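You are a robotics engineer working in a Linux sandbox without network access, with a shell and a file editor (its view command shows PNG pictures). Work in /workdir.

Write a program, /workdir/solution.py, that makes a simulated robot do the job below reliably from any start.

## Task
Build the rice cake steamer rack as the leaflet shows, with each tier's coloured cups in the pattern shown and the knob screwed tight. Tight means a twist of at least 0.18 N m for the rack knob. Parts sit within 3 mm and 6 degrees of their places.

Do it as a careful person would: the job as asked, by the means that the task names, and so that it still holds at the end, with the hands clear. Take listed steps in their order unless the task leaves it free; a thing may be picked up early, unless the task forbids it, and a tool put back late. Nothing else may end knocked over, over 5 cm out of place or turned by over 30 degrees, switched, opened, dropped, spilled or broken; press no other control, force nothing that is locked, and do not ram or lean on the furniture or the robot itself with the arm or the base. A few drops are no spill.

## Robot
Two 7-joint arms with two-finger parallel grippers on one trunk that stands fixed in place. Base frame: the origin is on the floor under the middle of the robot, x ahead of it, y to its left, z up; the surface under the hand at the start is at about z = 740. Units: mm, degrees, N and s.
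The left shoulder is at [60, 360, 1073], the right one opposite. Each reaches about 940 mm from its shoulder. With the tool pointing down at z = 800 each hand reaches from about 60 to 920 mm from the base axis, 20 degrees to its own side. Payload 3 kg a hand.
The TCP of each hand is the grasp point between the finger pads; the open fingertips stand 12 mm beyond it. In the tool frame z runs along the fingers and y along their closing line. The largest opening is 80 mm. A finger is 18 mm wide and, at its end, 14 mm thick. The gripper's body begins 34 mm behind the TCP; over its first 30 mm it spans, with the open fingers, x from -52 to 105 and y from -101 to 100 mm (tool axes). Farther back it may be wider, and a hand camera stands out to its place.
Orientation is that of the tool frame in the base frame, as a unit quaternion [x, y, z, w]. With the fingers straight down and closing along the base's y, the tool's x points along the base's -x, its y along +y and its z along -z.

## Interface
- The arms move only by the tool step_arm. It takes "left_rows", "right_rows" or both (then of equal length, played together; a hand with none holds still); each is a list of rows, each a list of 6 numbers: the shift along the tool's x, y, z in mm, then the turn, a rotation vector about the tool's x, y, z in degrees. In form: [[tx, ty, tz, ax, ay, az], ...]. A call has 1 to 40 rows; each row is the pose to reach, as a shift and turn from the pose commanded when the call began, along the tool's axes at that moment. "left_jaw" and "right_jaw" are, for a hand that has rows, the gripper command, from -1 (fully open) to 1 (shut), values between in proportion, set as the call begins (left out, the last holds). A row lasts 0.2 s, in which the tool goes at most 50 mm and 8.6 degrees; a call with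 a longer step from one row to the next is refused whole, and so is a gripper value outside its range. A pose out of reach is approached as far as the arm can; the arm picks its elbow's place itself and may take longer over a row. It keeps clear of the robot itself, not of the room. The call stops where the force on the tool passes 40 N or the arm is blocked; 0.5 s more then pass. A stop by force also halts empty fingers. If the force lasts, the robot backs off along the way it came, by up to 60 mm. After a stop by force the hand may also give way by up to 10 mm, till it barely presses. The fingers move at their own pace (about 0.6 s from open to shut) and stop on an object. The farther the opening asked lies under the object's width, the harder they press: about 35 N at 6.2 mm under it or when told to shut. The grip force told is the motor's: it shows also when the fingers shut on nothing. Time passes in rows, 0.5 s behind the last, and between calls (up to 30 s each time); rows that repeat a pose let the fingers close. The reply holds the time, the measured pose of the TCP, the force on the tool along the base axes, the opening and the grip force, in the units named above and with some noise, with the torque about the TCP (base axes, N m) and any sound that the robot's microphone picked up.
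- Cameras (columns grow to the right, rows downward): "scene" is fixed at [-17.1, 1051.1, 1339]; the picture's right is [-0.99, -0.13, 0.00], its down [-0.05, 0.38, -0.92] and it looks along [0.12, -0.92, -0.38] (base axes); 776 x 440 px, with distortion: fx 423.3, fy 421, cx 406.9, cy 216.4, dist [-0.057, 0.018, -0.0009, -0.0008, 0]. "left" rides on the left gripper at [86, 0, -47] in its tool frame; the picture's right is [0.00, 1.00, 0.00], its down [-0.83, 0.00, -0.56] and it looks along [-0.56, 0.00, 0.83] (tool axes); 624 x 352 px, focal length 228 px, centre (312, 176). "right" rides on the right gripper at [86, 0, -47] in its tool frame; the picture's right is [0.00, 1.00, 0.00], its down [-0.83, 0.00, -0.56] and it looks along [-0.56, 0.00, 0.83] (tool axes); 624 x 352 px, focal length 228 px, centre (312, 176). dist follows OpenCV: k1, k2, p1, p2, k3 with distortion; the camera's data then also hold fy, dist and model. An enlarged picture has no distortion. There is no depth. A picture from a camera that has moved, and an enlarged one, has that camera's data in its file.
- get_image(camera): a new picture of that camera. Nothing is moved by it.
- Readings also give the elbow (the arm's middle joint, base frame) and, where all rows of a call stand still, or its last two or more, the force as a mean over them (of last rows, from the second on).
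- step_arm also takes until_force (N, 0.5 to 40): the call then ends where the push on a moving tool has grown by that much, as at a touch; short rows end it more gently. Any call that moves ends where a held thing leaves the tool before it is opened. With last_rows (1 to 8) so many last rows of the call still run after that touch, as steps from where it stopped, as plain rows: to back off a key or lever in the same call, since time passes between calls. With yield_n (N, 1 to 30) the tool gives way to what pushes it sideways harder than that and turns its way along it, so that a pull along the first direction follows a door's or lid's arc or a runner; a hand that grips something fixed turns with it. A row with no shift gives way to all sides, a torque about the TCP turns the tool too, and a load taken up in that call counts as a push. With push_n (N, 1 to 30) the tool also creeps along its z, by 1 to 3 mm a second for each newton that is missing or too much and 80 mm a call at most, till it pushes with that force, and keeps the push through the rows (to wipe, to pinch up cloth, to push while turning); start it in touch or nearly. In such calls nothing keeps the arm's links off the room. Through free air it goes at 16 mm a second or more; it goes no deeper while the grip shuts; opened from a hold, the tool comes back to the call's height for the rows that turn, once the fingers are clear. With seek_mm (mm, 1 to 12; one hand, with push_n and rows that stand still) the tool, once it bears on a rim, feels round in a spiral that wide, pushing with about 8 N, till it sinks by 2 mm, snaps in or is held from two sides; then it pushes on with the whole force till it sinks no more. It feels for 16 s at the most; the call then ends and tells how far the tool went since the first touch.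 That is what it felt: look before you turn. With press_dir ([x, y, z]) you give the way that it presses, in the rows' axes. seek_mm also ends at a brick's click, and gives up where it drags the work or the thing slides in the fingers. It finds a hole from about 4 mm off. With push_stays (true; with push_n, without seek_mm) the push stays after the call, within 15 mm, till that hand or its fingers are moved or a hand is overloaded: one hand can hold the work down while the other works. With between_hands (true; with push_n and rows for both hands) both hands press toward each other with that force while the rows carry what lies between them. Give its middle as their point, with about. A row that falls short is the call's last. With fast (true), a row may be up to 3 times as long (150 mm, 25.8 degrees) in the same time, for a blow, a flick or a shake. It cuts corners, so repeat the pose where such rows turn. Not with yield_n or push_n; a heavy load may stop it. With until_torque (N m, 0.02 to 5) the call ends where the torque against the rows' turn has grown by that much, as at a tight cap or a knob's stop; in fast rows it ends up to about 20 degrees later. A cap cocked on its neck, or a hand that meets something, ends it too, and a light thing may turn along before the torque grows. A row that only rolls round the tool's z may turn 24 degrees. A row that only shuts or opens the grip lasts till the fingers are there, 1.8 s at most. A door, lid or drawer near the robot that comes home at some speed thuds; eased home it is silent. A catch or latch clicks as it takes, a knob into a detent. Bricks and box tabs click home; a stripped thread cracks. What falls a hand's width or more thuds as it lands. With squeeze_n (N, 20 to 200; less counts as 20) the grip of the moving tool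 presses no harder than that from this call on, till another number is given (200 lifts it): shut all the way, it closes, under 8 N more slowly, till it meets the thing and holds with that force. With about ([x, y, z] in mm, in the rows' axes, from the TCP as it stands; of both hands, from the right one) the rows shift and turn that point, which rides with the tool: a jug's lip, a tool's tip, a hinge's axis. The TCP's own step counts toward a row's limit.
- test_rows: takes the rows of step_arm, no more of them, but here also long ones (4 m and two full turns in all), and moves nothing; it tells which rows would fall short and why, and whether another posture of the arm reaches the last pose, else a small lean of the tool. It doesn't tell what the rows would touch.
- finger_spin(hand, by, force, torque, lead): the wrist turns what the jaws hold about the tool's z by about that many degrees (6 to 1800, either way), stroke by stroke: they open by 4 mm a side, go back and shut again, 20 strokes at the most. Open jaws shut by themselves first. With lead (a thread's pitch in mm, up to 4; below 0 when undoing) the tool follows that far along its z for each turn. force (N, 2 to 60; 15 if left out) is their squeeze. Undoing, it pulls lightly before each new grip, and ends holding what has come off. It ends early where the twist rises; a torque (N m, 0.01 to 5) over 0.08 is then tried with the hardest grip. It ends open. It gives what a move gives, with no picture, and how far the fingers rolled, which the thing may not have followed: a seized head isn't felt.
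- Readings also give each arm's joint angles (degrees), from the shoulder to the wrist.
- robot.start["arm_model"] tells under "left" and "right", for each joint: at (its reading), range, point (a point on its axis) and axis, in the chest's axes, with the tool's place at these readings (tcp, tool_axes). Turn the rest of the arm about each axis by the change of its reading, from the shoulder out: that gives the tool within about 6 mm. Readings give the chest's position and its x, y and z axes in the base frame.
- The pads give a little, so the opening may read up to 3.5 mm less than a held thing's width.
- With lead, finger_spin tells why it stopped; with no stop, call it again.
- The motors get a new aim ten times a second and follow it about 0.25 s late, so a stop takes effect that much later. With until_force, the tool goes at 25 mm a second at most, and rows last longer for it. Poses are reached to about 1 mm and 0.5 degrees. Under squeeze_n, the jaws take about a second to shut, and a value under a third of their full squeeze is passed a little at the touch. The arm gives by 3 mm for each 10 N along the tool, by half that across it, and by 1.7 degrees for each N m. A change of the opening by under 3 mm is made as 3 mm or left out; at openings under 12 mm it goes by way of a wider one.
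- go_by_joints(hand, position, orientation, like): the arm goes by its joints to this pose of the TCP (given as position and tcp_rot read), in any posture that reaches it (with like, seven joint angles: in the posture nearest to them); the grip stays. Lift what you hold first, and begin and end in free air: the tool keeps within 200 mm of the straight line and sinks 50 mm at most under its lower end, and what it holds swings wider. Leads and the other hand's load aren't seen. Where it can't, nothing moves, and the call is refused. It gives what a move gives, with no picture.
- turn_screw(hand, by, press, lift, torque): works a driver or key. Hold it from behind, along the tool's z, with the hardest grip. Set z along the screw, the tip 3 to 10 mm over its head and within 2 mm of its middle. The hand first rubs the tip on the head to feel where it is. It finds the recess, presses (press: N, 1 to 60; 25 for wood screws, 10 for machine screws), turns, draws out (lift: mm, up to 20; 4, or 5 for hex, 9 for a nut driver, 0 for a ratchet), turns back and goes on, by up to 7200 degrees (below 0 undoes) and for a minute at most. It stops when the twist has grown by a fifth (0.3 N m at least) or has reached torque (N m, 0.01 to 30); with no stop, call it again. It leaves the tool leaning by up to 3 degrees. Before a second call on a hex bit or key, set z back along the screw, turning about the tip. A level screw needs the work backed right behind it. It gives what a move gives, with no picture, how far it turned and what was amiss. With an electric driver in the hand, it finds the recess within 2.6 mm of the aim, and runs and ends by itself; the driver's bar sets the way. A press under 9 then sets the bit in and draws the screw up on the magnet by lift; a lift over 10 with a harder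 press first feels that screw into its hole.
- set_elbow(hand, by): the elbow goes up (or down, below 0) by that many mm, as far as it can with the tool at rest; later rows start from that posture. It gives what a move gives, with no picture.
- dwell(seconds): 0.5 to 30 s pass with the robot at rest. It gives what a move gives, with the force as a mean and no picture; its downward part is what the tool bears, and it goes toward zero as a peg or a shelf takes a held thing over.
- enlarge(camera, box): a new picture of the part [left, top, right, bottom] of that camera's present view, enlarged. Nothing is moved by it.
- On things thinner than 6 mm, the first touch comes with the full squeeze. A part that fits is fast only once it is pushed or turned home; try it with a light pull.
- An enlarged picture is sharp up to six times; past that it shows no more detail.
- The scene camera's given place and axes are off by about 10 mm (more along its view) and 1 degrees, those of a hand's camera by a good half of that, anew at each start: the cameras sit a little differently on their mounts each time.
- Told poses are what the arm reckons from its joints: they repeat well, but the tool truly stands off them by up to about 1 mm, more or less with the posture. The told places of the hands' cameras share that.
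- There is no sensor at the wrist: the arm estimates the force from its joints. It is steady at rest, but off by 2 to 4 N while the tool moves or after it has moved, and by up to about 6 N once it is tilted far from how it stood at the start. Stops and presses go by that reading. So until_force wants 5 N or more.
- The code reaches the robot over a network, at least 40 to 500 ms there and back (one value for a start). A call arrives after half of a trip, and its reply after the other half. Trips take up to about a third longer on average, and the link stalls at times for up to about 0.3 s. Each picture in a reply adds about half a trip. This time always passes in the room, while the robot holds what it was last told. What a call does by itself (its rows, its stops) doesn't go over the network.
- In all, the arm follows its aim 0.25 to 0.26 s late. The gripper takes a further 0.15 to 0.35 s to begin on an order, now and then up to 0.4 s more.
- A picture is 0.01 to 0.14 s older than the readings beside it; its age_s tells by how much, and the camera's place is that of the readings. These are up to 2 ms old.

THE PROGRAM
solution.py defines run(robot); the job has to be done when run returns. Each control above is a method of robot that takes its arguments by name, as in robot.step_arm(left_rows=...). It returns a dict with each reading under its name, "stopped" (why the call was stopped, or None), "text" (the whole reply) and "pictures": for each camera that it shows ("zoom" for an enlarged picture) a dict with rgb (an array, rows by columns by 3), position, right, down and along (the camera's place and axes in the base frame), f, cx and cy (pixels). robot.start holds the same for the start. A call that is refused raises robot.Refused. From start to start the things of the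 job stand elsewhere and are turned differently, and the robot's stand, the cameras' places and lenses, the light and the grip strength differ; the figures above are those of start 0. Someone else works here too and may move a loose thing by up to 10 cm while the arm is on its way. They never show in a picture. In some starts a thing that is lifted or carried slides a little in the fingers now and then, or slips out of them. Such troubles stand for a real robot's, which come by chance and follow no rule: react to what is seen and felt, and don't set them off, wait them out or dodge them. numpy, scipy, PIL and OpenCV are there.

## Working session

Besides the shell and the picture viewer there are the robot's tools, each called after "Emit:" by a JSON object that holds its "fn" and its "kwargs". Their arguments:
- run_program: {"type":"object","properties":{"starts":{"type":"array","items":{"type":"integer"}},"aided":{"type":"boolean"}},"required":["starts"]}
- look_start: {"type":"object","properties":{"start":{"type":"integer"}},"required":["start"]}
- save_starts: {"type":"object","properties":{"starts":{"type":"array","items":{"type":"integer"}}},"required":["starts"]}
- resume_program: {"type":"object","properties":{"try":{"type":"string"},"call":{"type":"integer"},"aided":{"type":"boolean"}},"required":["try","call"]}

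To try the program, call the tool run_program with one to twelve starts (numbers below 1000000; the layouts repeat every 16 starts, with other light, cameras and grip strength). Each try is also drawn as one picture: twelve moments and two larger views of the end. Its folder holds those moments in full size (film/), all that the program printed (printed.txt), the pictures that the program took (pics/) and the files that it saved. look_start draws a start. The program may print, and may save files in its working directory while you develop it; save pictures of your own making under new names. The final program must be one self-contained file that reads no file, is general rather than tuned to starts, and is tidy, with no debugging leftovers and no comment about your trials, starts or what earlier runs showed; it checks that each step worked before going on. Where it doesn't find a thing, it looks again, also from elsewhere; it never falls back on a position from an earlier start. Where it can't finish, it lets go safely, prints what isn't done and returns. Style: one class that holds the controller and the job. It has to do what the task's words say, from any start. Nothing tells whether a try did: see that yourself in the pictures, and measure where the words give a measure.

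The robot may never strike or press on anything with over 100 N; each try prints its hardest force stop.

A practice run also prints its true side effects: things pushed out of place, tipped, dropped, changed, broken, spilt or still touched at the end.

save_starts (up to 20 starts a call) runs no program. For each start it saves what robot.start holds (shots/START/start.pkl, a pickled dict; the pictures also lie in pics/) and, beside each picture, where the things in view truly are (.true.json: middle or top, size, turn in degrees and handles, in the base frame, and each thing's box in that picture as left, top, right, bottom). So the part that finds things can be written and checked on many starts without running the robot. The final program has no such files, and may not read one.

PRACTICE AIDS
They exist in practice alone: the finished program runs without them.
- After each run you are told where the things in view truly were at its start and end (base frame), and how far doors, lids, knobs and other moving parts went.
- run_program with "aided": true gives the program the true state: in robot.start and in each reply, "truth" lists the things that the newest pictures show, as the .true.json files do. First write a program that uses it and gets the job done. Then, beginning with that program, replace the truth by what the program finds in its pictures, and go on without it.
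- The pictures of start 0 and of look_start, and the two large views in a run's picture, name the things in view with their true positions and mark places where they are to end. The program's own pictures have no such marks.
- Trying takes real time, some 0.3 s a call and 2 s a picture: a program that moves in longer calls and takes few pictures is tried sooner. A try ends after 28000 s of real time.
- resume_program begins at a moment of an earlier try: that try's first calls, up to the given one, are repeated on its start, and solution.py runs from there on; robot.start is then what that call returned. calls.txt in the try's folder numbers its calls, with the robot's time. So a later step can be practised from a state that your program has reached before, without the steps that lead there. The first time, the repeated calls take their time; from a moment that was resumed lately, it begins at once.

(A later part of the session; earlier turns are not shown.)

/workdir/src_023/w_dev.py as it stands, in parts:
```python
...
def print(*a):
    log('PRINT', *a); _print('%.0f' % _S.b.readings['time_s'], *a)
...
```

```bash
cd /workdir && sed -n 1,360p src/c_builder.py
```

```text
# ---------------------------------------------------------------- the job

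class RackBuilder:
    """Finds the parts and builds the rack, one hand at a time. A setback raises RuntimeError and leads to a new survey."""

    def __init__(self, robot):
        self.robot, self.readings = robot, robot.start
        self.hand, self.held, self.origins = 'left', None, {kind: [] for kind in KINDS}
        self.told_mount, self.cameras = {}, {}
        for hand in SIDES:
            (p, R), (eye, axes) = self.pose(hand), camera_pose(robot.start['pictures'][hand])
            self.told_mount[hand] = (eye - p) @ R, R.T @ axes
        self.rack = self.leaflet = self.spots = None
        self.loose, self.doubted, self.unreached = [], [], []
        self.surveys, self.screwed, self.tight = 0, 0.0, False

        def seat(kind, height, colour=None, ring=0):
            offset = height * UP + (RING_CIRCLE * rz(60 * ring)[:, 0] if colour else 0)
            return Record(kind=kind, colour=colour, offset=offset, ring=ring, filled=False)

        self.lower = [seat('cup', 15, colour, ring) for ring, colour in enumerate(LOWER_PATTERN)]
        self.upper = [seat('cup', TIER_RISE + 14, colour, ring) for ring, colour in enumerate(UPPER_PATTERN)]
        self.spacer, self.tier, self.knob = seat('spacer', 27), seat('tier', TIER_RISE + TIER_MIDDLE), seat('knob', 113)
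        self.steps = {'lower cups': self.lower, 'spacer': [self.spacer], 'tier': [self.tier],
                      'upper cups': self.upper, 'knob': [self.knob]}
        self.seats = sum(self.steps.values(), [])

    def run(self):
        finished, progress = False, []
        while not finished and len(progress) < SETBACKS and progress.count(max(progress, default=0)) < SETBACKS_IN_A_ROW:
            finished = self.attempt(self.let_go, self.survey, self.build)
            progress.append(sum(seat.filled for seat in self.seats))
        for _ in range(3):
            if self.attempt(self.let_go, lambda: self.use(None)):
                break
        undone = [name for name, seats in self.steps.items() if not all(seat.filled for seat in seats)]
        undone += ['tightening the knob'] * (not self.tight)
        print('The rack is built.' if finished else f"Not done: {', '.join(undone) or 'the last check'}.")

    def attempt(self, *actions):
        try:
            for action in actions:
                action()
        except (RuntimeError, ValueError, self.robot.Refused) as setback:
            print('Setback:', setback)
            return False
        return True

    def build(self):
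        for seats in self.steps.values():
            empty = [seat for seat in seats if not seat.filled]
            # The far rings come first: with no neighbours yet, the hand may come at them from any side.
            for seat in sorted(empty, key=lambda seat: -apart(self.part_in(seat).p, SHOULDERS['left'])):
                self.fill(seat)
            if empty:
                self.inspect()
            if self.tier.filled and not self.knob.filled:
                self.align_tier()
        if not self.tight:
            self.screw_knob()
            self.inspect()
        if not self.tight:
            raise RuntimeError('the knob is not screwed all the way down')

    # ------------------------------------------------------------ moving

    def pose(self, hand=None):
        hand = hand or self.hand
        return np.array(self.readings[f'{hand}_position'], float), Rotation.from_quat(self.readings[f'{hand}_tcp_rot']).as_matrix()

    def reading(self, name):
        return self.readings[f'{self.hand}_{name}']

    def twist(self):
        return posture(self.hand, *self.pose())[5]

    def step(self, rows, gap=None, **options):
        """Plays rows with the hand at work; gives the reason if it was stopped."""
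        if gap is not None:
            options[f'{self.hand}_jaw'] = float(np.clip(1 - gap / 40, -1, 1))
        self.readings = self.robot.step_arm(**{f'{self.hand}_rows': np.array(rows, float).tolist()}, **options)
        if self.held and self.reading('finger_gap') < KINDS[self.held.kind].width / 2:
            kind, self.held = self.held.kind, None
            raise RuntimeError(f'the {kind} slipped out of the fingers')
        return self.readings['stopped']

    def follow(self, poses, leeway=12, **options):
        """Goes through the poses; tells whether a guarded move met something."""
        for first in range(0, len(poses), 40):
            (p, R), part = self.pose(), poses[first:first + 40]
            stopped = self.step([[*(q - p) @ R, *rotation_vector(R.T @ Q)] for q, Q in part], **options)
            if stopped and 'until_force' in options:
                return True
            if stopped:
                raise RuntimeError(f'the {self.hand} arm was {stopped}')
            if np.linalg.norm(self.pose()[0] - part[-1][0]) > leeway or angle_between(self.pose()[1], part[-1][1]) > leeway / 2:
                self.unreached.append((self.hand, *poses[-1]))
                raise RuntimeError(f'the {self.hand} arm fell short')
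        return False

    def move(self, p, R, step=12, leeway=12):
        self.follow(paced(*line(self.hand, self.pose(), (p, R)), step), leeway)

    def settle(self, p, R, within=0.3):
        for _ in range(5):
            if np.linalg.norm(self.pose()[0] - p) < within and angle_between(self.pose()[1], R) < 0.5:
                break
            self.move(p, R)

    def touch(self, p, R, step=5):
        """Goes gently towards a pose; tells whether it met something. A stop far from it may be noise and has to repeat."""
        for _ in range(4):
            before = self.pose()
            met = self.follow(paced(*line(self.hand, before, (p, R)), step), until_force=6)
            if not met or min(np.linalg.norm(self.pose()[0] - q) for q in (p, before[0])) < 6:
                break
        return met

    def roll(self, angle, step, **options):
        angles = np.linspace(0, angle, int(abs(angle) / step) + 2)[1:]
        return self.step([[0, 0, 0, 0, 0, a] for a in [*angles, angle]], **options)

    def lifted(self, p, R):
        """The poses raised, where need be, till the hand and its load pass over the rack."""
        ceiling = TABLE + BOARD + BASE_HEIGHT + ROD_TOP + 14 + 23 * self.knob.filled
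        height = np.maximum(p[..., 2], ceiling + depth_below(R, hand_boxes(64, self.held)))
        return p + np.multiply.outer(height - p[..., 2], UP), R

    def rise(self):
        """Lifts the hand over the rack. Where the arm cannot go straight up, it also draws towards easier ground."""
        for aside in (0, 0, 40, 40, 0):
            p, R = self.lifted(*self.pose())
            if p[2] < self.pose()[0][2] + 4:
                return
            self.move(p + aside * unit([500, 200 * SIDES[self.hand], p[2]] - p), R, 20, leeway=np.inf)
        raise RuntimeError(f'the {self.hand} hand cannot rise')

    def travel(self, p, R, gap=None):
        """Goes to a pose, or above it, high over the rack and clear of the leaflet."""
        self.rise()
        a, b = posture(self.hand, *self.pose()), posture(self.hand, *self.lifted(p, R))
        boxes, routes = hand_boxes(80, self.held), []
        for radius, height in ((np.inf, 0), (560, 0), (420, 0), (520, TABLE + 330)):
            corners = [a, *(np.r_[min(q[0], radius), q[1], max(q[2], height), q[3:]] for q in (a, b)), b]
            legs = [self.lifted(*swing(self.hand, u, v)) for u, v in zip(corners, corners[1:]) if (u != v).any()]
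            poses = [pose for leg in legs for pose in paced(*leg, 42)]
            room = clearance(*map(np.array, zip(*poses)), boxes, self.leaflet.face) if self.leaflet and poses else [0]
            routes.append((min(room), poses))
            if min(room) >= min(room[0], room[-1]) - 1:
                routes = routes[-1:]
                break
        self.follow(max(routes, key=lambda route: route[0])[1], gap=gap)

    def use(self, hand):
        """Parks the other hand, or both. An upper arm that has wound round over many moves is unwound there."""
        for other, side in SIDES.items():
            parking = np.array([400, 560 * side, TABLE + 320])
            wound = abs(self.readings[f'{other}_joint angles'][2]) > 40
            if wound or other != hand and np.linalg.norm(self.pose(other)[0] - parking) > 30:
                self.hand = other
                self.travel(parking, DOWN)
            if wound:
                self.readings = self.robot.go_by_joints(hand=other, position=parking.tolist(), orientation=[0, 1, 0, 0],
                                                        like=PARKED_JOINTS)
        self.hand = hand or self.hand

    def hands(self):
        return sorted(SIDES, key=lambda hand: hand != self.hand)

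    def shut(self, kind):
        self.step([[0] * 6], gap=0, squeeze_n=KINDS[kind].squeeze)
        if abs(self.reading('finger_gap') - KINDS[kind].width) > 4:
            raise RuntimeError(f'the fingers did not close on the {kind}')

    def open(self, gap):
        self.held = None
        self.step([[0] * 6], gap=gap)

    # ------------------------------------------------------------ looking

    def look(self, zoom=1, at=None):
        """A picture from the hand at work, enlarged about its middle or about a place."""
        if zoom == 1:
            picture = self.robot.get_image(camera=self.hand)['pictures'][self.hand]
        else:
            whole = self.robot.start['pictures'][self.hand]
            size, middle = np.array(whole['rgb'].shape[1::-1]), np.array([whole['cx'], whole['cy']])
            if at is not None:
                (p, R), (eye, axes) = self.pose(), self.told_mount[self.hand]
                q = ((at - p) @ R - eye) @ axes
                middle = middle + whole['f'] * q[:2] / q[2]
            half = size / 2 / zoom
            middle = np.clip(middle, half, size - half)
            picture = self.robot.enlarge(camera=self.hand, box=np.r_[middle - half, middle + half].tolist())['pictures']['zoom']
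        told = camera_pose(picture)
        R = told[1] @ self.told_mount[self.hand][1].T
        view = Record(hand=self.hand, told=told, tool=(told[0] - R @ self.told_mount[self.hand][0], R),
                      gap=self.reading('finger_gap'), raw=np.asarray(picture['rgb'], np.float32),
                      f=picture['f'], centre=np.array([picture['cx'], picture['cy']]) - 0.5)
        return correct(view, self.cameras.get(self.hand, UNCALIBRATED))

    def look_from(self, p, R, zoom=1):
        """A picture from this pose, or from the nearest that the arm reaches with ease."""
        far = reach(self.hand, *self.lifted(p, R))
        outward = unit((p - SHOULDERS[self.hand]) * [1, 1, 0])
        self.travel(p + 1.2 * (np.clip(far, 240, 690) - far) * outward, R)
        return self.look(zoom)

    def look_at_rack(self, bearing, elevation, distance, zoom=1):
        top = self.top_plate()
        return self.look_from(*look_pose(top, heading(top - SHOULDERS[self.hand]) + bearing, elevation, distance), zoom)

    def survey(self):
        """Looks over the whole table with both hands, each time from somewhat different places."""
        aside = 40 * min(self.surveys, 1) * rz(130.0 * self.surveys)[:, 0]
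        self.surveys += 1
        R, views = ry(19) @ DOWN, []
        for hand in self.hands():
            self.use(hand)
            for x, y in SURVEY_EYES:
                views.append(self.look_from([x, y * SIDES[hand], TABLE + 390] + aside - R @ CAMERA, R))
        self.leaflet = self.leaflet or find_leaflet(views)
        if len(self.cameras) < len(SIDES):
            self.calibrate_cameras(views)
            views = [correct(view, self.cameras[view.hand]) for view in views]
        self.leaflet = find_leaflet(views) or self.leaflet
        if not self.leaflet and self.surveys < 3:
            raise RuntimeError('the leaflet is not in sight')
        close_views = self.check_seats() if self.surveys > 1 else []
        self.spots = flat_spots(views)
        self.find_loose(views, close_views)

    def calibrate_cameras(self, views):
        places = [Record(p=np.r_[plate.p[:2], TABLE + BASE_HEIGHT], yaw=yaw_of(plate.R))
                  for plate in sorted(survey_plates(views), key=lambda plate: plate.bore)]
        for hand in [hand for hand in self.hands() if hand not in self.cameras]:
            self.use(hand)
            camera, self.rack, disagreement = calibrate(self.find_base(places))
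            if disagreement > 2:
                raise RuntimeError('the pictures of the base disagree')
            self.cameras[hand], places = camera, [self.rack]
        self.rack.yaw = self.rack.base_yaw = -90 + wrap(self.rack.yaw + 90, 60)

    def find_base(self, places):
        """Close sightings of the base: the first plate at one of the places that does not show the tier's bore."""
        for place in places:
            self.rack = place
            sightings = [plate for look in CALIBRATION_LOOKS
                         if (plate := sight_base(self.look_at_rack(*look, zoom=1.8), place))]
            enough = len(sightings) >= len(CALIBRATION_LOOKS) - (self.surveys > 1)
            if enough and np.mean([shows_bore(plate) for plate in sightings]) < 0.35:
                return sightings
        raise RuntimeError('the base is not in sight')

    def clear_of_leaflet(self, points, margin=0):
        """Which points are not under or behind the leaflet."""
        if not self.leaflet:
            return np.full(points.shape[:-1], True)
        local = (points - self.leaflet.p) @ self.leaflet.R
        return (local[..., 0] < -5 - margin) | (np.abs(local[..., 1]) > self.leaflet.half + margin)

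    def open_table(self, points, margin=0):
        return (apart(points, self.rack.p) > 105 + margin) & self.clear_of_leaflet(points, margin)

    def on_rack(self, part):
        return apart(part.p, self.rack.p) < (185 if part.kind == 'tier' else 100)

    def vacant(self, points, margin=0):
        """Which points are on the open table and clear of the loose parts."""
        free = self.open_table(points, margin)
        for part in self.loose:
            free &= apart(points, part.p) > margin + (95 if part.kind == 'tier' else 30)
        return free

    def find_loose(self, views, close_views):
        """Finds the parts that the empty seats still need, on the table or astray on the rack."""
        def keep(parts, count, doubt=0.0):
            for part in parts:
                part.merit -= 0.15 * sum(apart(part.p, p) < 30 for p in self.doubted)
            parts = distinct(sorted(parts, key=lambda part: -part.merit))
            self.loose += [part for k, part in enumerate(parts[:count + 2]) if k < count or part.merit > parts[0].merit - doubt]

        self.loose = []
        if not self.tier.filled:
            plates = [plate for plate in survey_plates(views) if self.open_table(plate.p)] or self.fallen_tier(views + close_views)
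            keep([Record(kind='tier', colour=None, p=plate.p + TIER_MIDDLE * plate.R[:, 2], R=plate.R, merit=plate.bore)
                  for plate in plates], 1)
        table = plan_grid(WORK_AREA, 4.0, TABLE + 18)
        rack = plan_grid(around(self.rack.p, 130), 4.0, self.top_plate()[2] + 19)
        astray = apart(rack, self.rack.p) < 105
        for seat in self.upper + [self.knob] if self.tier.filled else self.lower:
            astray &= ~(seat.filled & (apart(rack, self.part_in(seat).p) < 25))
        for kind, colour in [('cup', colour) for colour in HUES] + [('knob', None)]:
            count = sum((seat.kind, seat.colour, seat.filled) == (kind, colour, False) for seat in self.seats)
            if count:
                found = find_round(views, kind, colour, table, self.open_table(table) if colour else self.vacant(table), count)
                if close_views and len(found) < count:
                    found += [part for part in find_round(close_views, kind, colour, rack, astray, count)
                              if not any(seat.filled and np.linalg.norm(self.part_in(seat).p - part.p) < 8 for seat in self.seats)]
                keep(found, count)
        if not self.spacer.filled:
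            spacers = find_spacers(views, WORK_AREA, (TABLE, TABLE + BOARD), self.vacant)
            for part in spacers:            # the fringe of the table is seen less sharply and has other things on it
                part.merit -= max(apart(part.p, self.rack.p) - 350, 0) / 1500
            if close_views and all(part.merit < 0.8 for part in spacers):
                spacers += self.fallen_spacers(views + close_views)
            keep(spacers, 1, doubt=0.12)

    def fallen_tier(self, views):
        """The plate of a tier that leans on the rack or on another part, if there is one."""
        points = dot_places(views)
        of_base = (apart(points, self.rack.p) < 95) & (np.abs(points[:, 2] - self.rack.p[2]) < 3)
        low = (points[:, 2] > TABLE + 4) & (points[:, 2] < TABLE + 170)
        plates = leaning_plates(views, points[low & ~of_base & self.clear_of_leaflet(points)])
        return [changed(plate, bore=shows_bore(plate)) for plate in plates[:1]]

    def fallen_spacers(self, views):
        """What may be the spacer on the base, in or on its cups, or on the loose tier."""
        plates = [(self.rack.p, (1, 29))] + [(part.p - TIER_MIDDLE * UP, (0, 6)) for part in self.loose if part.kind == 'tier']
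        return [part for p, heights in plates
                for part in find_spacers(views, around(p, 140), p[2] + np.array(heights), lambda grid: apart(grid, p) < 105)
                if part.merit > 0.7 and apart(part.p, p) > 12]

    def notice_newcomers(self, view, part):
        """Adds cups that have come to stand near a part since the survey; tells whether there are any."""
        grid = plan_grid(around(part.p, 130), 4.0, TABLE + 18)
        allowed = self.vacant(grid, 10) & self.open_table(grid, 25)
        found = [cup for colour in HUES for cup in find_round([view], 'cup', colour, grid, allowed, 1)
                 if cup.quality > 0.65 and self.vacant(cup.p, 10)]
        self.loose += found
        return bool(found)

    def forget(self, part):
        self.loose = [other for other in self.loose if other.kind != part.kind or np.linalg.norm(other.p - part.p) > 15]

    def give_up_on(self, part):
        self.forget(part)
        self.doubted.append(part.p)

    # ------------------------------------------------------------ the rack

    def top_plate(self):
        return self.rack.p + TIER_RISE * self.tier.filled * UP

    def part_in(self, seat):
        """The part as it is to sit."""
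        return Record(kind=seat.kind, colour=seat.colour, p=self.rack.p + rz(self.rack.yaw) @ seat.offset,
                      R=rz(self.rack.yaw + 60 * seat.ring))

    def plate_at(self, view, p, radius):
        plates = find_plates(view, p, rz(self.rack.yaw), radius, (1.0, 0.25))
        return next((plate for plate in plates if abs(plate.p[2] - p[2]) < 4), None)

    def track_rack(self, view, radius):
        """Measures the rack anew by its top plate; tells whether the picture shows that within the radius."""
        plate = self.plate_at(view, self.top_plate(), radius)
        if plate:
            turn = wrap(yaw_of(plate.R) - self.rack.yaw, 60)
            if not self.tier.filled or apart(plate.p, self.rack.p) > 8:
                self.rack.base_yaw += turn
```

```bash
cd /workdir && sed -n 361,715p src/c_builder.py
```

```text
            self.rack.p, self.rack.yaw = np.r_[plate.p[:2], self.rack.p[2]], self.rack.yaw + turn
        return bool(plate)

    def find_rack(self):
        """Looks for the rack from two sides, and from farther off if need be; gives the pictures that show it as it stands."""
        views, aside = [], (15, 0, -15)[self.surveys % 3]
        for bearing, elevation, distance in INSPECTION_LOOKS + CALIBRATION_LOOKS + INSPECTION_LOOKS:
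            view, before = self.look_at_rack(bearing + aside, elevation, distance), self.rack.p
            if self.spacer.filled and not self.tier.filled and not self.held:       # it may have slid home by itself
                self.tier.filled = bool(self.plate_at(view, before + TIER_RISE * UP, 14))
            if self.track_rack(view, 140):
                views = views * bool(apart(before, self.rack.p) < 4) + [view]
            if len(views) == 2:
                return views
        raise RuntimeError('the rack is not in sight')

    def sits(self, views, seat, sunk=0.0):
        """Whether the pictures show the right part upright in the seat."""
        ideal = self.part_in(seat)
        p = ideal.p - sunk * UP
        fit = refit(views, changed(ideal, p=p), (4, 3, 5))
        return bool(fit.quality > 0.45 and apart(fit.p, p) < 3.2 and abs(fit.p[2] - p[2]) < 3.5 and tilt_of(fit.R) < 6.5)

    def check_seats(self):
        """Finds the rack and notes which of the seats in sight are rightly filled; gives the pictures."""
        views = self.find_rack()
        for seat in self.upper if self.tier.filled else self.lower + [self.spacer]:
            seat.filled = self.sits(views, seat)
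        if self.tier.filled:
            screwed_down = self.sits(views, self.knob, THREAD)
            self.knob.filled = self.screwed > 0 or screwed_down or self.sits(views, self.knob)
            self.tight = self.tight and screwed_down
        return views

    def inspect(self):
        filled = [seat for seat in self.seats if seat.filled]
        self.check_seats()
        for seat in filled:
            if not seat.filled:
                raise RuntimeError(f'a {seat.kind} is not in its place')

    # ------------------------------------------------------------ planning

    def obstacles(self, leaving_out=()):
        parts = [part for part in self.loose if all(np.linalg.norm(part.p - other.p) > 15 for other in leaving_out)]
        parts += [self.part_in(seat) for seat in self.seats if seat.filled]
        parts.append(Record(kind='base', p=self.rack.p + (KINDS['base'].length / 2 - BASE_HEIGHT) * UP, R=LEVEL))
        return np.vstack([COLUMNS, *map(points_of, parts)] + ([self.leaflet.face] if self.leaflet else []))

    def best_pose(self, hand, hold, target, gap, obstacles, extra=0.0):
        """The easiest pose in which a hand has this hold of a part at the target; the part may be spun about its axis."""
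        R = target.R @ rz(SPINS) @ hold.R.T
        p, boxes = target.p - R @ hold.p, hand_boxes(gap)
        reaches = np.array([reach(hand, p + height * UP, R) for height in (0, 60, max(TABLE + 180 - target.p[2], 0))])
        near, far, twist, lean = reaches.min(0), reaches.max(0), np.abs(posture(hand, p, R)[:, 5]), tilt_of(R @ DOWN)
        lowest, bend, across = p[:, 2] - depth_below(R, boxes), wrist_bend(hand, p, R), wrist_room(hand, p, R)
        strains = [(270 - near) / 25, (far - 670) / 20, (twist / 110) ** 2, lean / 22, (5 - bend) / 12, (285 - across) / 15,
                   (TABLE + BOARD + 5 - lowest) / 4]
        cost = extra + (np.maximum(strains, 0) ** 2).sum(0)
        floor = min(TABLE + BOARD + 1, points_of(target)[:, 2].min() - 1)
        ok = (near > 215) & (far < 715) & (twist < 140) & (lean < 75) & (bend > -24) & (across > 235) & (lowest > floor)
        room, away = np.zeros(len(p)), apart(obstacles, target.p)
        room[ok] = clearance(p[ok], R[ok], boxes, obstacles[(away > 6) & (away < 320)])     # the rod goes inside a part
        cost = np.where(room > 0.4, cost + (np.maximum(14 - room, 0) / 5) ** 2, np.inf)
        for other, q, Q in self.unreached:
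            cost += ((other == hand) & (apart(p, q) < 70)) * (5 + 20 * (angle_between(R, Q) < 30))
        if hand == self.hand and apart(self.pose()[0], target.p) < 40:
            cost += angle_between(R, self.pose()[1]) / 10
        best = cost.argmin()
        return Record(p=p[best], R=R[best], cost=cost[best])

    def plan(self, parts, targets):
        """The hand, hold and part for the easiest way to bring one of the parts to one of the targets, if there is any."""
        shape = KINDS[parts[0].kind]
        if parts[0].kind == 'spacer':
            parts = parts + [changed(part, R=part.R @ ry(180)) for part in parts]
        at_target, at_part = self.obstacles(parts), [self.obstacles([part]) for part in parts]
        best = Record(cost=np.inf)
        for hand in self.hands():
            for hold in holds_of(parts[0].kind):
                change = 2.5 * (hand != self.hand) + hold.cost
                put = min((self.best_pose(hand, hold, target, shape.release, at_target).cost for target in targets), default=np.inf)
                for part, obstacles in zip(parts, at_part) if change + put < best.cost else ():
                    for gap in (shape.open, shape.open - 7):
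                        take = self.best_pose(hand, hold, part, gap, obstacles, extra=4.0 * (gap < shape.open))
                        if change + put + take.cost < best.cost:
                            best = Record(hand=hand, hold=hold, part=part, gap=gap, cost=change + put + take.cost)
        return best if best.cost < np.inf else None

    def plan_aside(self, parts):
        return self.plan(parts, self.free_targets(parts[0].kind)) if parts else None

    def target_for(self, seat):
        """Where the part for a seat is let go."""
        part = self.part_in(seat)
        return changed(part, p=part.p + SPACER_SLIDE * (seat is self.spacer) * UP)

    def free_targets(self, kind):
        """Flat, free places near the rack to stand a part on; the tier goes back to where it lay."""
        spots, rough = self.spots
        cost = np.where(self.vacant(spots, 50), rough + 1e-4 * apart(spots, self.rack.p), np.inf)
        targets = []
        while kind != 'tier' and len(targets) < 6 and cost.min() < np.inf:
            spot = spots[cost.argmin()]
            cost[apart(spots, spot) < 70] = np.inf
            targets.append(Record(kind=kind, p=spot + KINDS[kind].length / 2 * UP, R=LEVEL))
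        return targets or self.origins[kind]

    def pose_over(self, seat, hold):
        askew = 30.0 * (SPINS % 60 > 0) * (seat is self.tier and hold is self.held)
        pose = self.best_pose(self.hand, hold, self.target_for(seat), KINDS[seat.kind].release, self.obstacles(), askew)
        if pose.cost == np.inf:
            raise RuntimeError(f'the {seat.kind} cannot be put in place as it is held')
        return pose.p, pose.R

    # ------------------------------------------------------------ handling

    def fill(self, seat):
        """Brings a part to the seat.

        One that cannot go there in one grip is first stood on the table, as is one astray on the rack or in the way.
        """
        for _ in range(8):
            astray = [part for part in self.loose if self.on_rack(part)][:1]
            wanted = [part for part in self.loose if (part.kind, part.colour) == (seat.kind, seat.colour)]
            parts = astray or (wanted if seat.kind == 'cup' else wanted[:1])
            if not parts:
                raise RuntimeError(f"no {' '.join(filter(None, (seat.colour, seat.kind)))} is in sight and in reach")
            direct = None if astray else self.plan(parts, [self.target_for(seat)])
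            neighbours = [part for part in self.loose if part.kind == 'cup' and 15 < apart(part.p, parts[0].p) < 90]
            plan = direct or self.plan_aside(parts) or self.plan_aside(neighbours)
            if not plan:
                self.give_up_on(parts[0])
                continue
            self.use(plan.hand)
            if direct and seat is self.tier:
                self.hover_over(seat, plan.hold)        # once held, the tier hides the base
            if self.pick(plan):
                if direct:
                    return self.place(seat)
                self.put_down()
        raise RuntimeError(f'the {seat.kind} would not go to its place')

    def grasp_pose(self, plan, part):
        """The pose that grips the part, with the place from which the fingers come down on it."""
        pose = self.best_pose(self.hand, plan.hold, part, plan.gap, self.obstacles([part]))
        return changed(pose, hover=pose.p + 55 * unit(UP - pose.R[2, 1] * pose.R[:, 1]))

    def pick(self, plan):
        """Takes the planned part; gives False, with nothing touched, if things there are not as they were."""
        part, grasp = plan.part, self.grasp_pose(plan, plan.part)
        if grasp.cost == np.inf:
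            return False
        self.travel(grasp.hover, grasp.R, gap=plan.gap)
        views = [self.look()]
        crowded = self.notice_newcomers(views[0], part)
        fit = refit_resting(views, part)
        if fit.quality > 0.4 and not crowded:
            self.move(grasp.hover, grasp.R)
            views.append(self.look(1 if part.kind == 'tier' else 2, fit.p))
            fit = refit_resting(views, changed(fit, R=part.R))
        if fit.quality < 0.5:
            self.give_up_on(part)
            return False
        self.forget(part)
        self.loose.insert(0, fit)
        grasp = self.grasp_pose(plan, fit)
        if crowded or grasp.cost == np.inf:
            return False
        if angle_between(grasp.R, self.pose()[1]) > 25:
            self.travel(grasp.hover, grasp.R)
        self.settle(grasp.hover, grasp.R, 1.0)
        if not self.touch(grasp.p, grasp.R):
            self.settle(grasp.p, grasp.R, 0.5)
        elif np.linalg.norm(self.pose()[0] - grasp.p) > 5:
            raise RuntimeError(f'the hand met something on its way to the {part.kind}')
        p, R = self.pose()
        self.shut(part.kind)
        self.forget(fit)
        if not self.on_rack(fit):
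            self.origins[fit.kind] = [fit]
        self.held = changed(fit, p=((fit.p - p) @ R) * [1, 0, 1], R=R.T @ fit.R if part.kind == 'tier' else plan.hold.R)
        self.rise()
        return True

    def measure_hold(self, view):
        fit = refit_held(view, self.held)
        if fit.quality > 0.45:
            self.held = fit

    def carried(self):
        """The held part in the base frame."""
        p, R = self.pose()
        return changed(self.held, p=p + R @ self.held.p, R=R @ self.held.R)

    def hover_over(self, seat, hold):
        """Brings the hand over a seat and measures the rack from there, or else from the side; gives the picture."""
        self.travel(*self.pose_over(seat, hold))
        view = self.look()
        if not (self.held and seat is self.tier) and not self.track_rack(view, 14):
            self.find_rack()
            self.travel(*self.pose_over(seat, hold if not self.held else self.held))
            view = self.look()
        return view

    def place(self, seat):
        for _ in range(3):
            self.measure_hold(self.hover_over(seat, self.held))
            p, R = self.pose_over(seat, self.held)
            if angle_between(R, self.pose()[1]) > 12:
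                continue
            if (self.lower_into_ring if seat.kind == 'cup' else self.lower_onto_rod)(seat, p, R):
                break
        else:
            raise RuntimeError(f'the {seat.kind} did not go home')
        self.open(KINDS[seat.kind].release)
        seat.filled = True
        self.rise()
        if seat.kind == 'cup':
            view = self.look()
            self.track_rack(view, 14)
            if not self.sits([view], seat):
                self.inspect()

    def lower_into_ring(self, seat, p, R):
        """Lowers the held cup; tells whether its foot is down in the ring. On the ring's edge it would turn in the pads."""
        self.settle(*self.lifted(p, R), 2.0)
        self.settle(p + 22 * UP, R, 0.5)
        self.touch(p + 0.3 * UP, R)
        self.measure_hold(self.look())
        cup, ideal = self.carried(), self.part_in(seat)
        return bool(apart(foot_of(cup), ideal.p) < 3.5 and cup.p[2] < ideal.p[2] + 3 and tilt_of(cup.R) < 8)

    def lower_onto_rod(self, seat, p, R):
        """Threads the held part onto the rod, feeling for it if the part lands on its top; tells whether it went home."""
        meeting = p + (self.rack.p[2] + ROD_TOP - foot_of(self.target_for(seat))[2]) * UP

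        def sunk(depth, step):
            met = self.touch(np.r_[self.pose()[0][:2], meeting[2] - depth], R, step)
            return meeting[2] - self.pose()[0][2], met

        self.settle(*self.lifted(p, R), 2.0)
        self.settle(meeting + 5 * UP, R)
        if sunk(5.5, 2)[0] < 3.5:
            self.step([[0] * 6] * 3, push_n=8, seek_mm=4, press_dir=(-UP @ self.pose()[1]).tolist())
            if meeting[2] - self.pose()[0][2] < 3.5:
                return False
        home = meeting[2] - p[2]
        depth, met = sunk(home + 5 * (seat is not self.spacer), 4)
        return abs(depth - home) < 3.5 and (met or seat is self.spacer)

    def put_down(self):
        """Stands the held part on a free place."""
        kind = self.held.kind
        self.rise()
        self.measure_hold(self.look())
        obstacles, targets = self.obstacles(), self.free_targets(kind)
        poses = [self.best_pose(self.hand, self.held, target, KINDS[kind].release, obstacles, k / 2) for k, target in enumerate(targets)]
        pose = min(poses, key=lambda pose: pose.cost)
        if pose.cost == np.inf:
            R = rz(heading(targets[0].p - SHOULDERS[self.hand])) @ DOWN
            pose = Record(p=np.r_[targets[0].p[:2], TABLE + depth_below(R, hand_boxes(64, self.held))], R=R)
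        self.travel(pose.p, pose.R)
        if not self.touch(pose.p + (BOARD + 4) * UP, pose.R):
            self.touch(pose.p - 4 * UP, pose.R, 1.2)
        self.loose.append(self.carried())
        self.open(KINDS[kind].release)
        self.rise()

    def let_go(self):
        if self.held:
            self.put_down()
        elif self.reading('gripper_force') > 5:
            self.open(self.reading('finger_gap') + 10)
        self.rise()

    # ------------------------------------------------------------ turning things on the rod

    def straddle(self, kind, height, twist):
        """Brings the open fingers straight down round a part on the rod; gives the pose."""
        self.use(min(SIDES, key=lambda hand: abs(reach(hand, self.rack.p + height * UP, DOWN) - 480) + 100 * (hand != self.hand)))
        R = rz(middle_yaw(self.hand, heading(self.rack.p - SHOULDERS[self.hand])) + twist) @ DOWN
        self.travel(self.rack.p + height * UP, R, gap=KINDS[kind].release)
        if not self.track_rack(self.look(), 14):
            raise RuntimeError('the rack is no longer where it was')
        p = self.rack.p + height * UP
        self.settle(*self.lifted(p, R), 1.0)
        if self.touch(p, R):
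            raise RuntimeError(f'the hand met something on its way to the {kind}')
        self.settle(p, R)
        return p, R

    def align_tier(self):
        """Turns the tier by its hub till its rings are over those of the base."""
        for _ in range(3):
            if abs(wrap(self.rack.yaw - self.rack.base_yaw, 60)) < 2.5:
                return
            self.straddle('tier', self.tier.offset[2] + KINDS['tier'].grip + 2, 0)
            self.shut('tier')
            skew = wrap(self.rack.yaw - self.rack.base_yaw, 60)
            self.roll(skew, 3)
            self.rack.yaw -= skew
            self.open(KINDS['tier'].release)
            self.inspect()
        raise RuntimeError('the tier would not line up with the base')

    def press(self, force):
        """Presses down on what the fingers grip, so that the rack does not turn on the table."""
        depth = np.clip((force - self.reading('ft_force')[2]) / 1.9, -16, 16)
        self.step([[0, 0, share * depth, 0, 0, 0] for share in (0.5, 1, 1)])

    def nudge(self, depth=0.0):
        """Turns the hand on by a little; gives the torque read, which any move leaves off by some 0.1 N m."""
        self.step([[0, 0, share * depth, 0, 0, share * NUDGE] for share in (0.5, 1)])
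        return self.reading('moment')[2]

    def screw_knob(self):
        """Runs the knob down its thread in long strokes, then nips it up. Only a torque felt there counts as tight."""
        p, R = self.straddle('knob', self.knob.offset[2] + KINDS['knob'].grip - THREAD / 2, STROKE / 2)
        idle = np.mean([self.nudge() for _ in range(14)])
        for _ in range(24):
            self.roll(self.twist() - STROKE / 2, 22)
            self.settle(p, R, 0.5)
            self.shut('knob')
            start, to_go = self.twist(), 360 * THREAD_TURNS - self.screwed
            if to_go > -10:
                self.press(18)
                self.roll(min(to_go + 25, STROKE), 12, until_torque=0.3)
            else:
                torque = self.nip_up(idle)
                self.tight = bool(torque > TIGHT)
                print(f'The knob takes {torque:.2f} N m.')
            self.screwed += start - self.twist()
            self.press(0)
            self.open(KINDS['knob'].release)
            if self.tight:
                return self.rise()
        raise RuntimeError('the knob does not come tight')

    def nip_up(self, idle):
        """Turns the knob on in small steps, never back, till it is tight; gives the mean torque of the last steps.

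        The hand follows the fingers down where they slip, so that the press stays.
        """
        self.press(11)
        torques, slip = [], 0.0
        while len(torques) < 6 or len(torques) < 12 and np.mean(torques[-6:]) <= TIGHT:
            height = self.pose()[0][2]
            torques.append(self.nudge(slip) - idle)
            slip = height - self.pose()[0][2]
        return np.mean(torques[-6:])


def run(robot):
    RackBuilder(robot).run()
```

```bash
cd /workdir && rm -rf src_027 && cp -r src src_027 && grep -c "^class " solution.py && grep -n "truth\|open(\|pickle\|imwrite" solution.py | head; python - <<'E'
for k in range(16): print(2000+k*17, (2000+k*17)%16, end='; ')
E
```

```text
1
941:    def open(self, gap):
1342:        self.open(KINDS[seat.kind].release)
1393:        self.open(KINDS[kind].release)
1400:            self.open(self.reading('finger_gap') + 10)
1429:            self.open(KINDS['tier'].release)
1461:            self.open(KINDS['knob'].release)
2000 0; 2017 1; 2034 2; 2051 3; 2068 4; 2085 5; 2102 6; 2119 7; 2136 8; 2153 9; 2170 10; 2187 11; 2204 12; 2221 13; 2238 14; 2255 15; 
```

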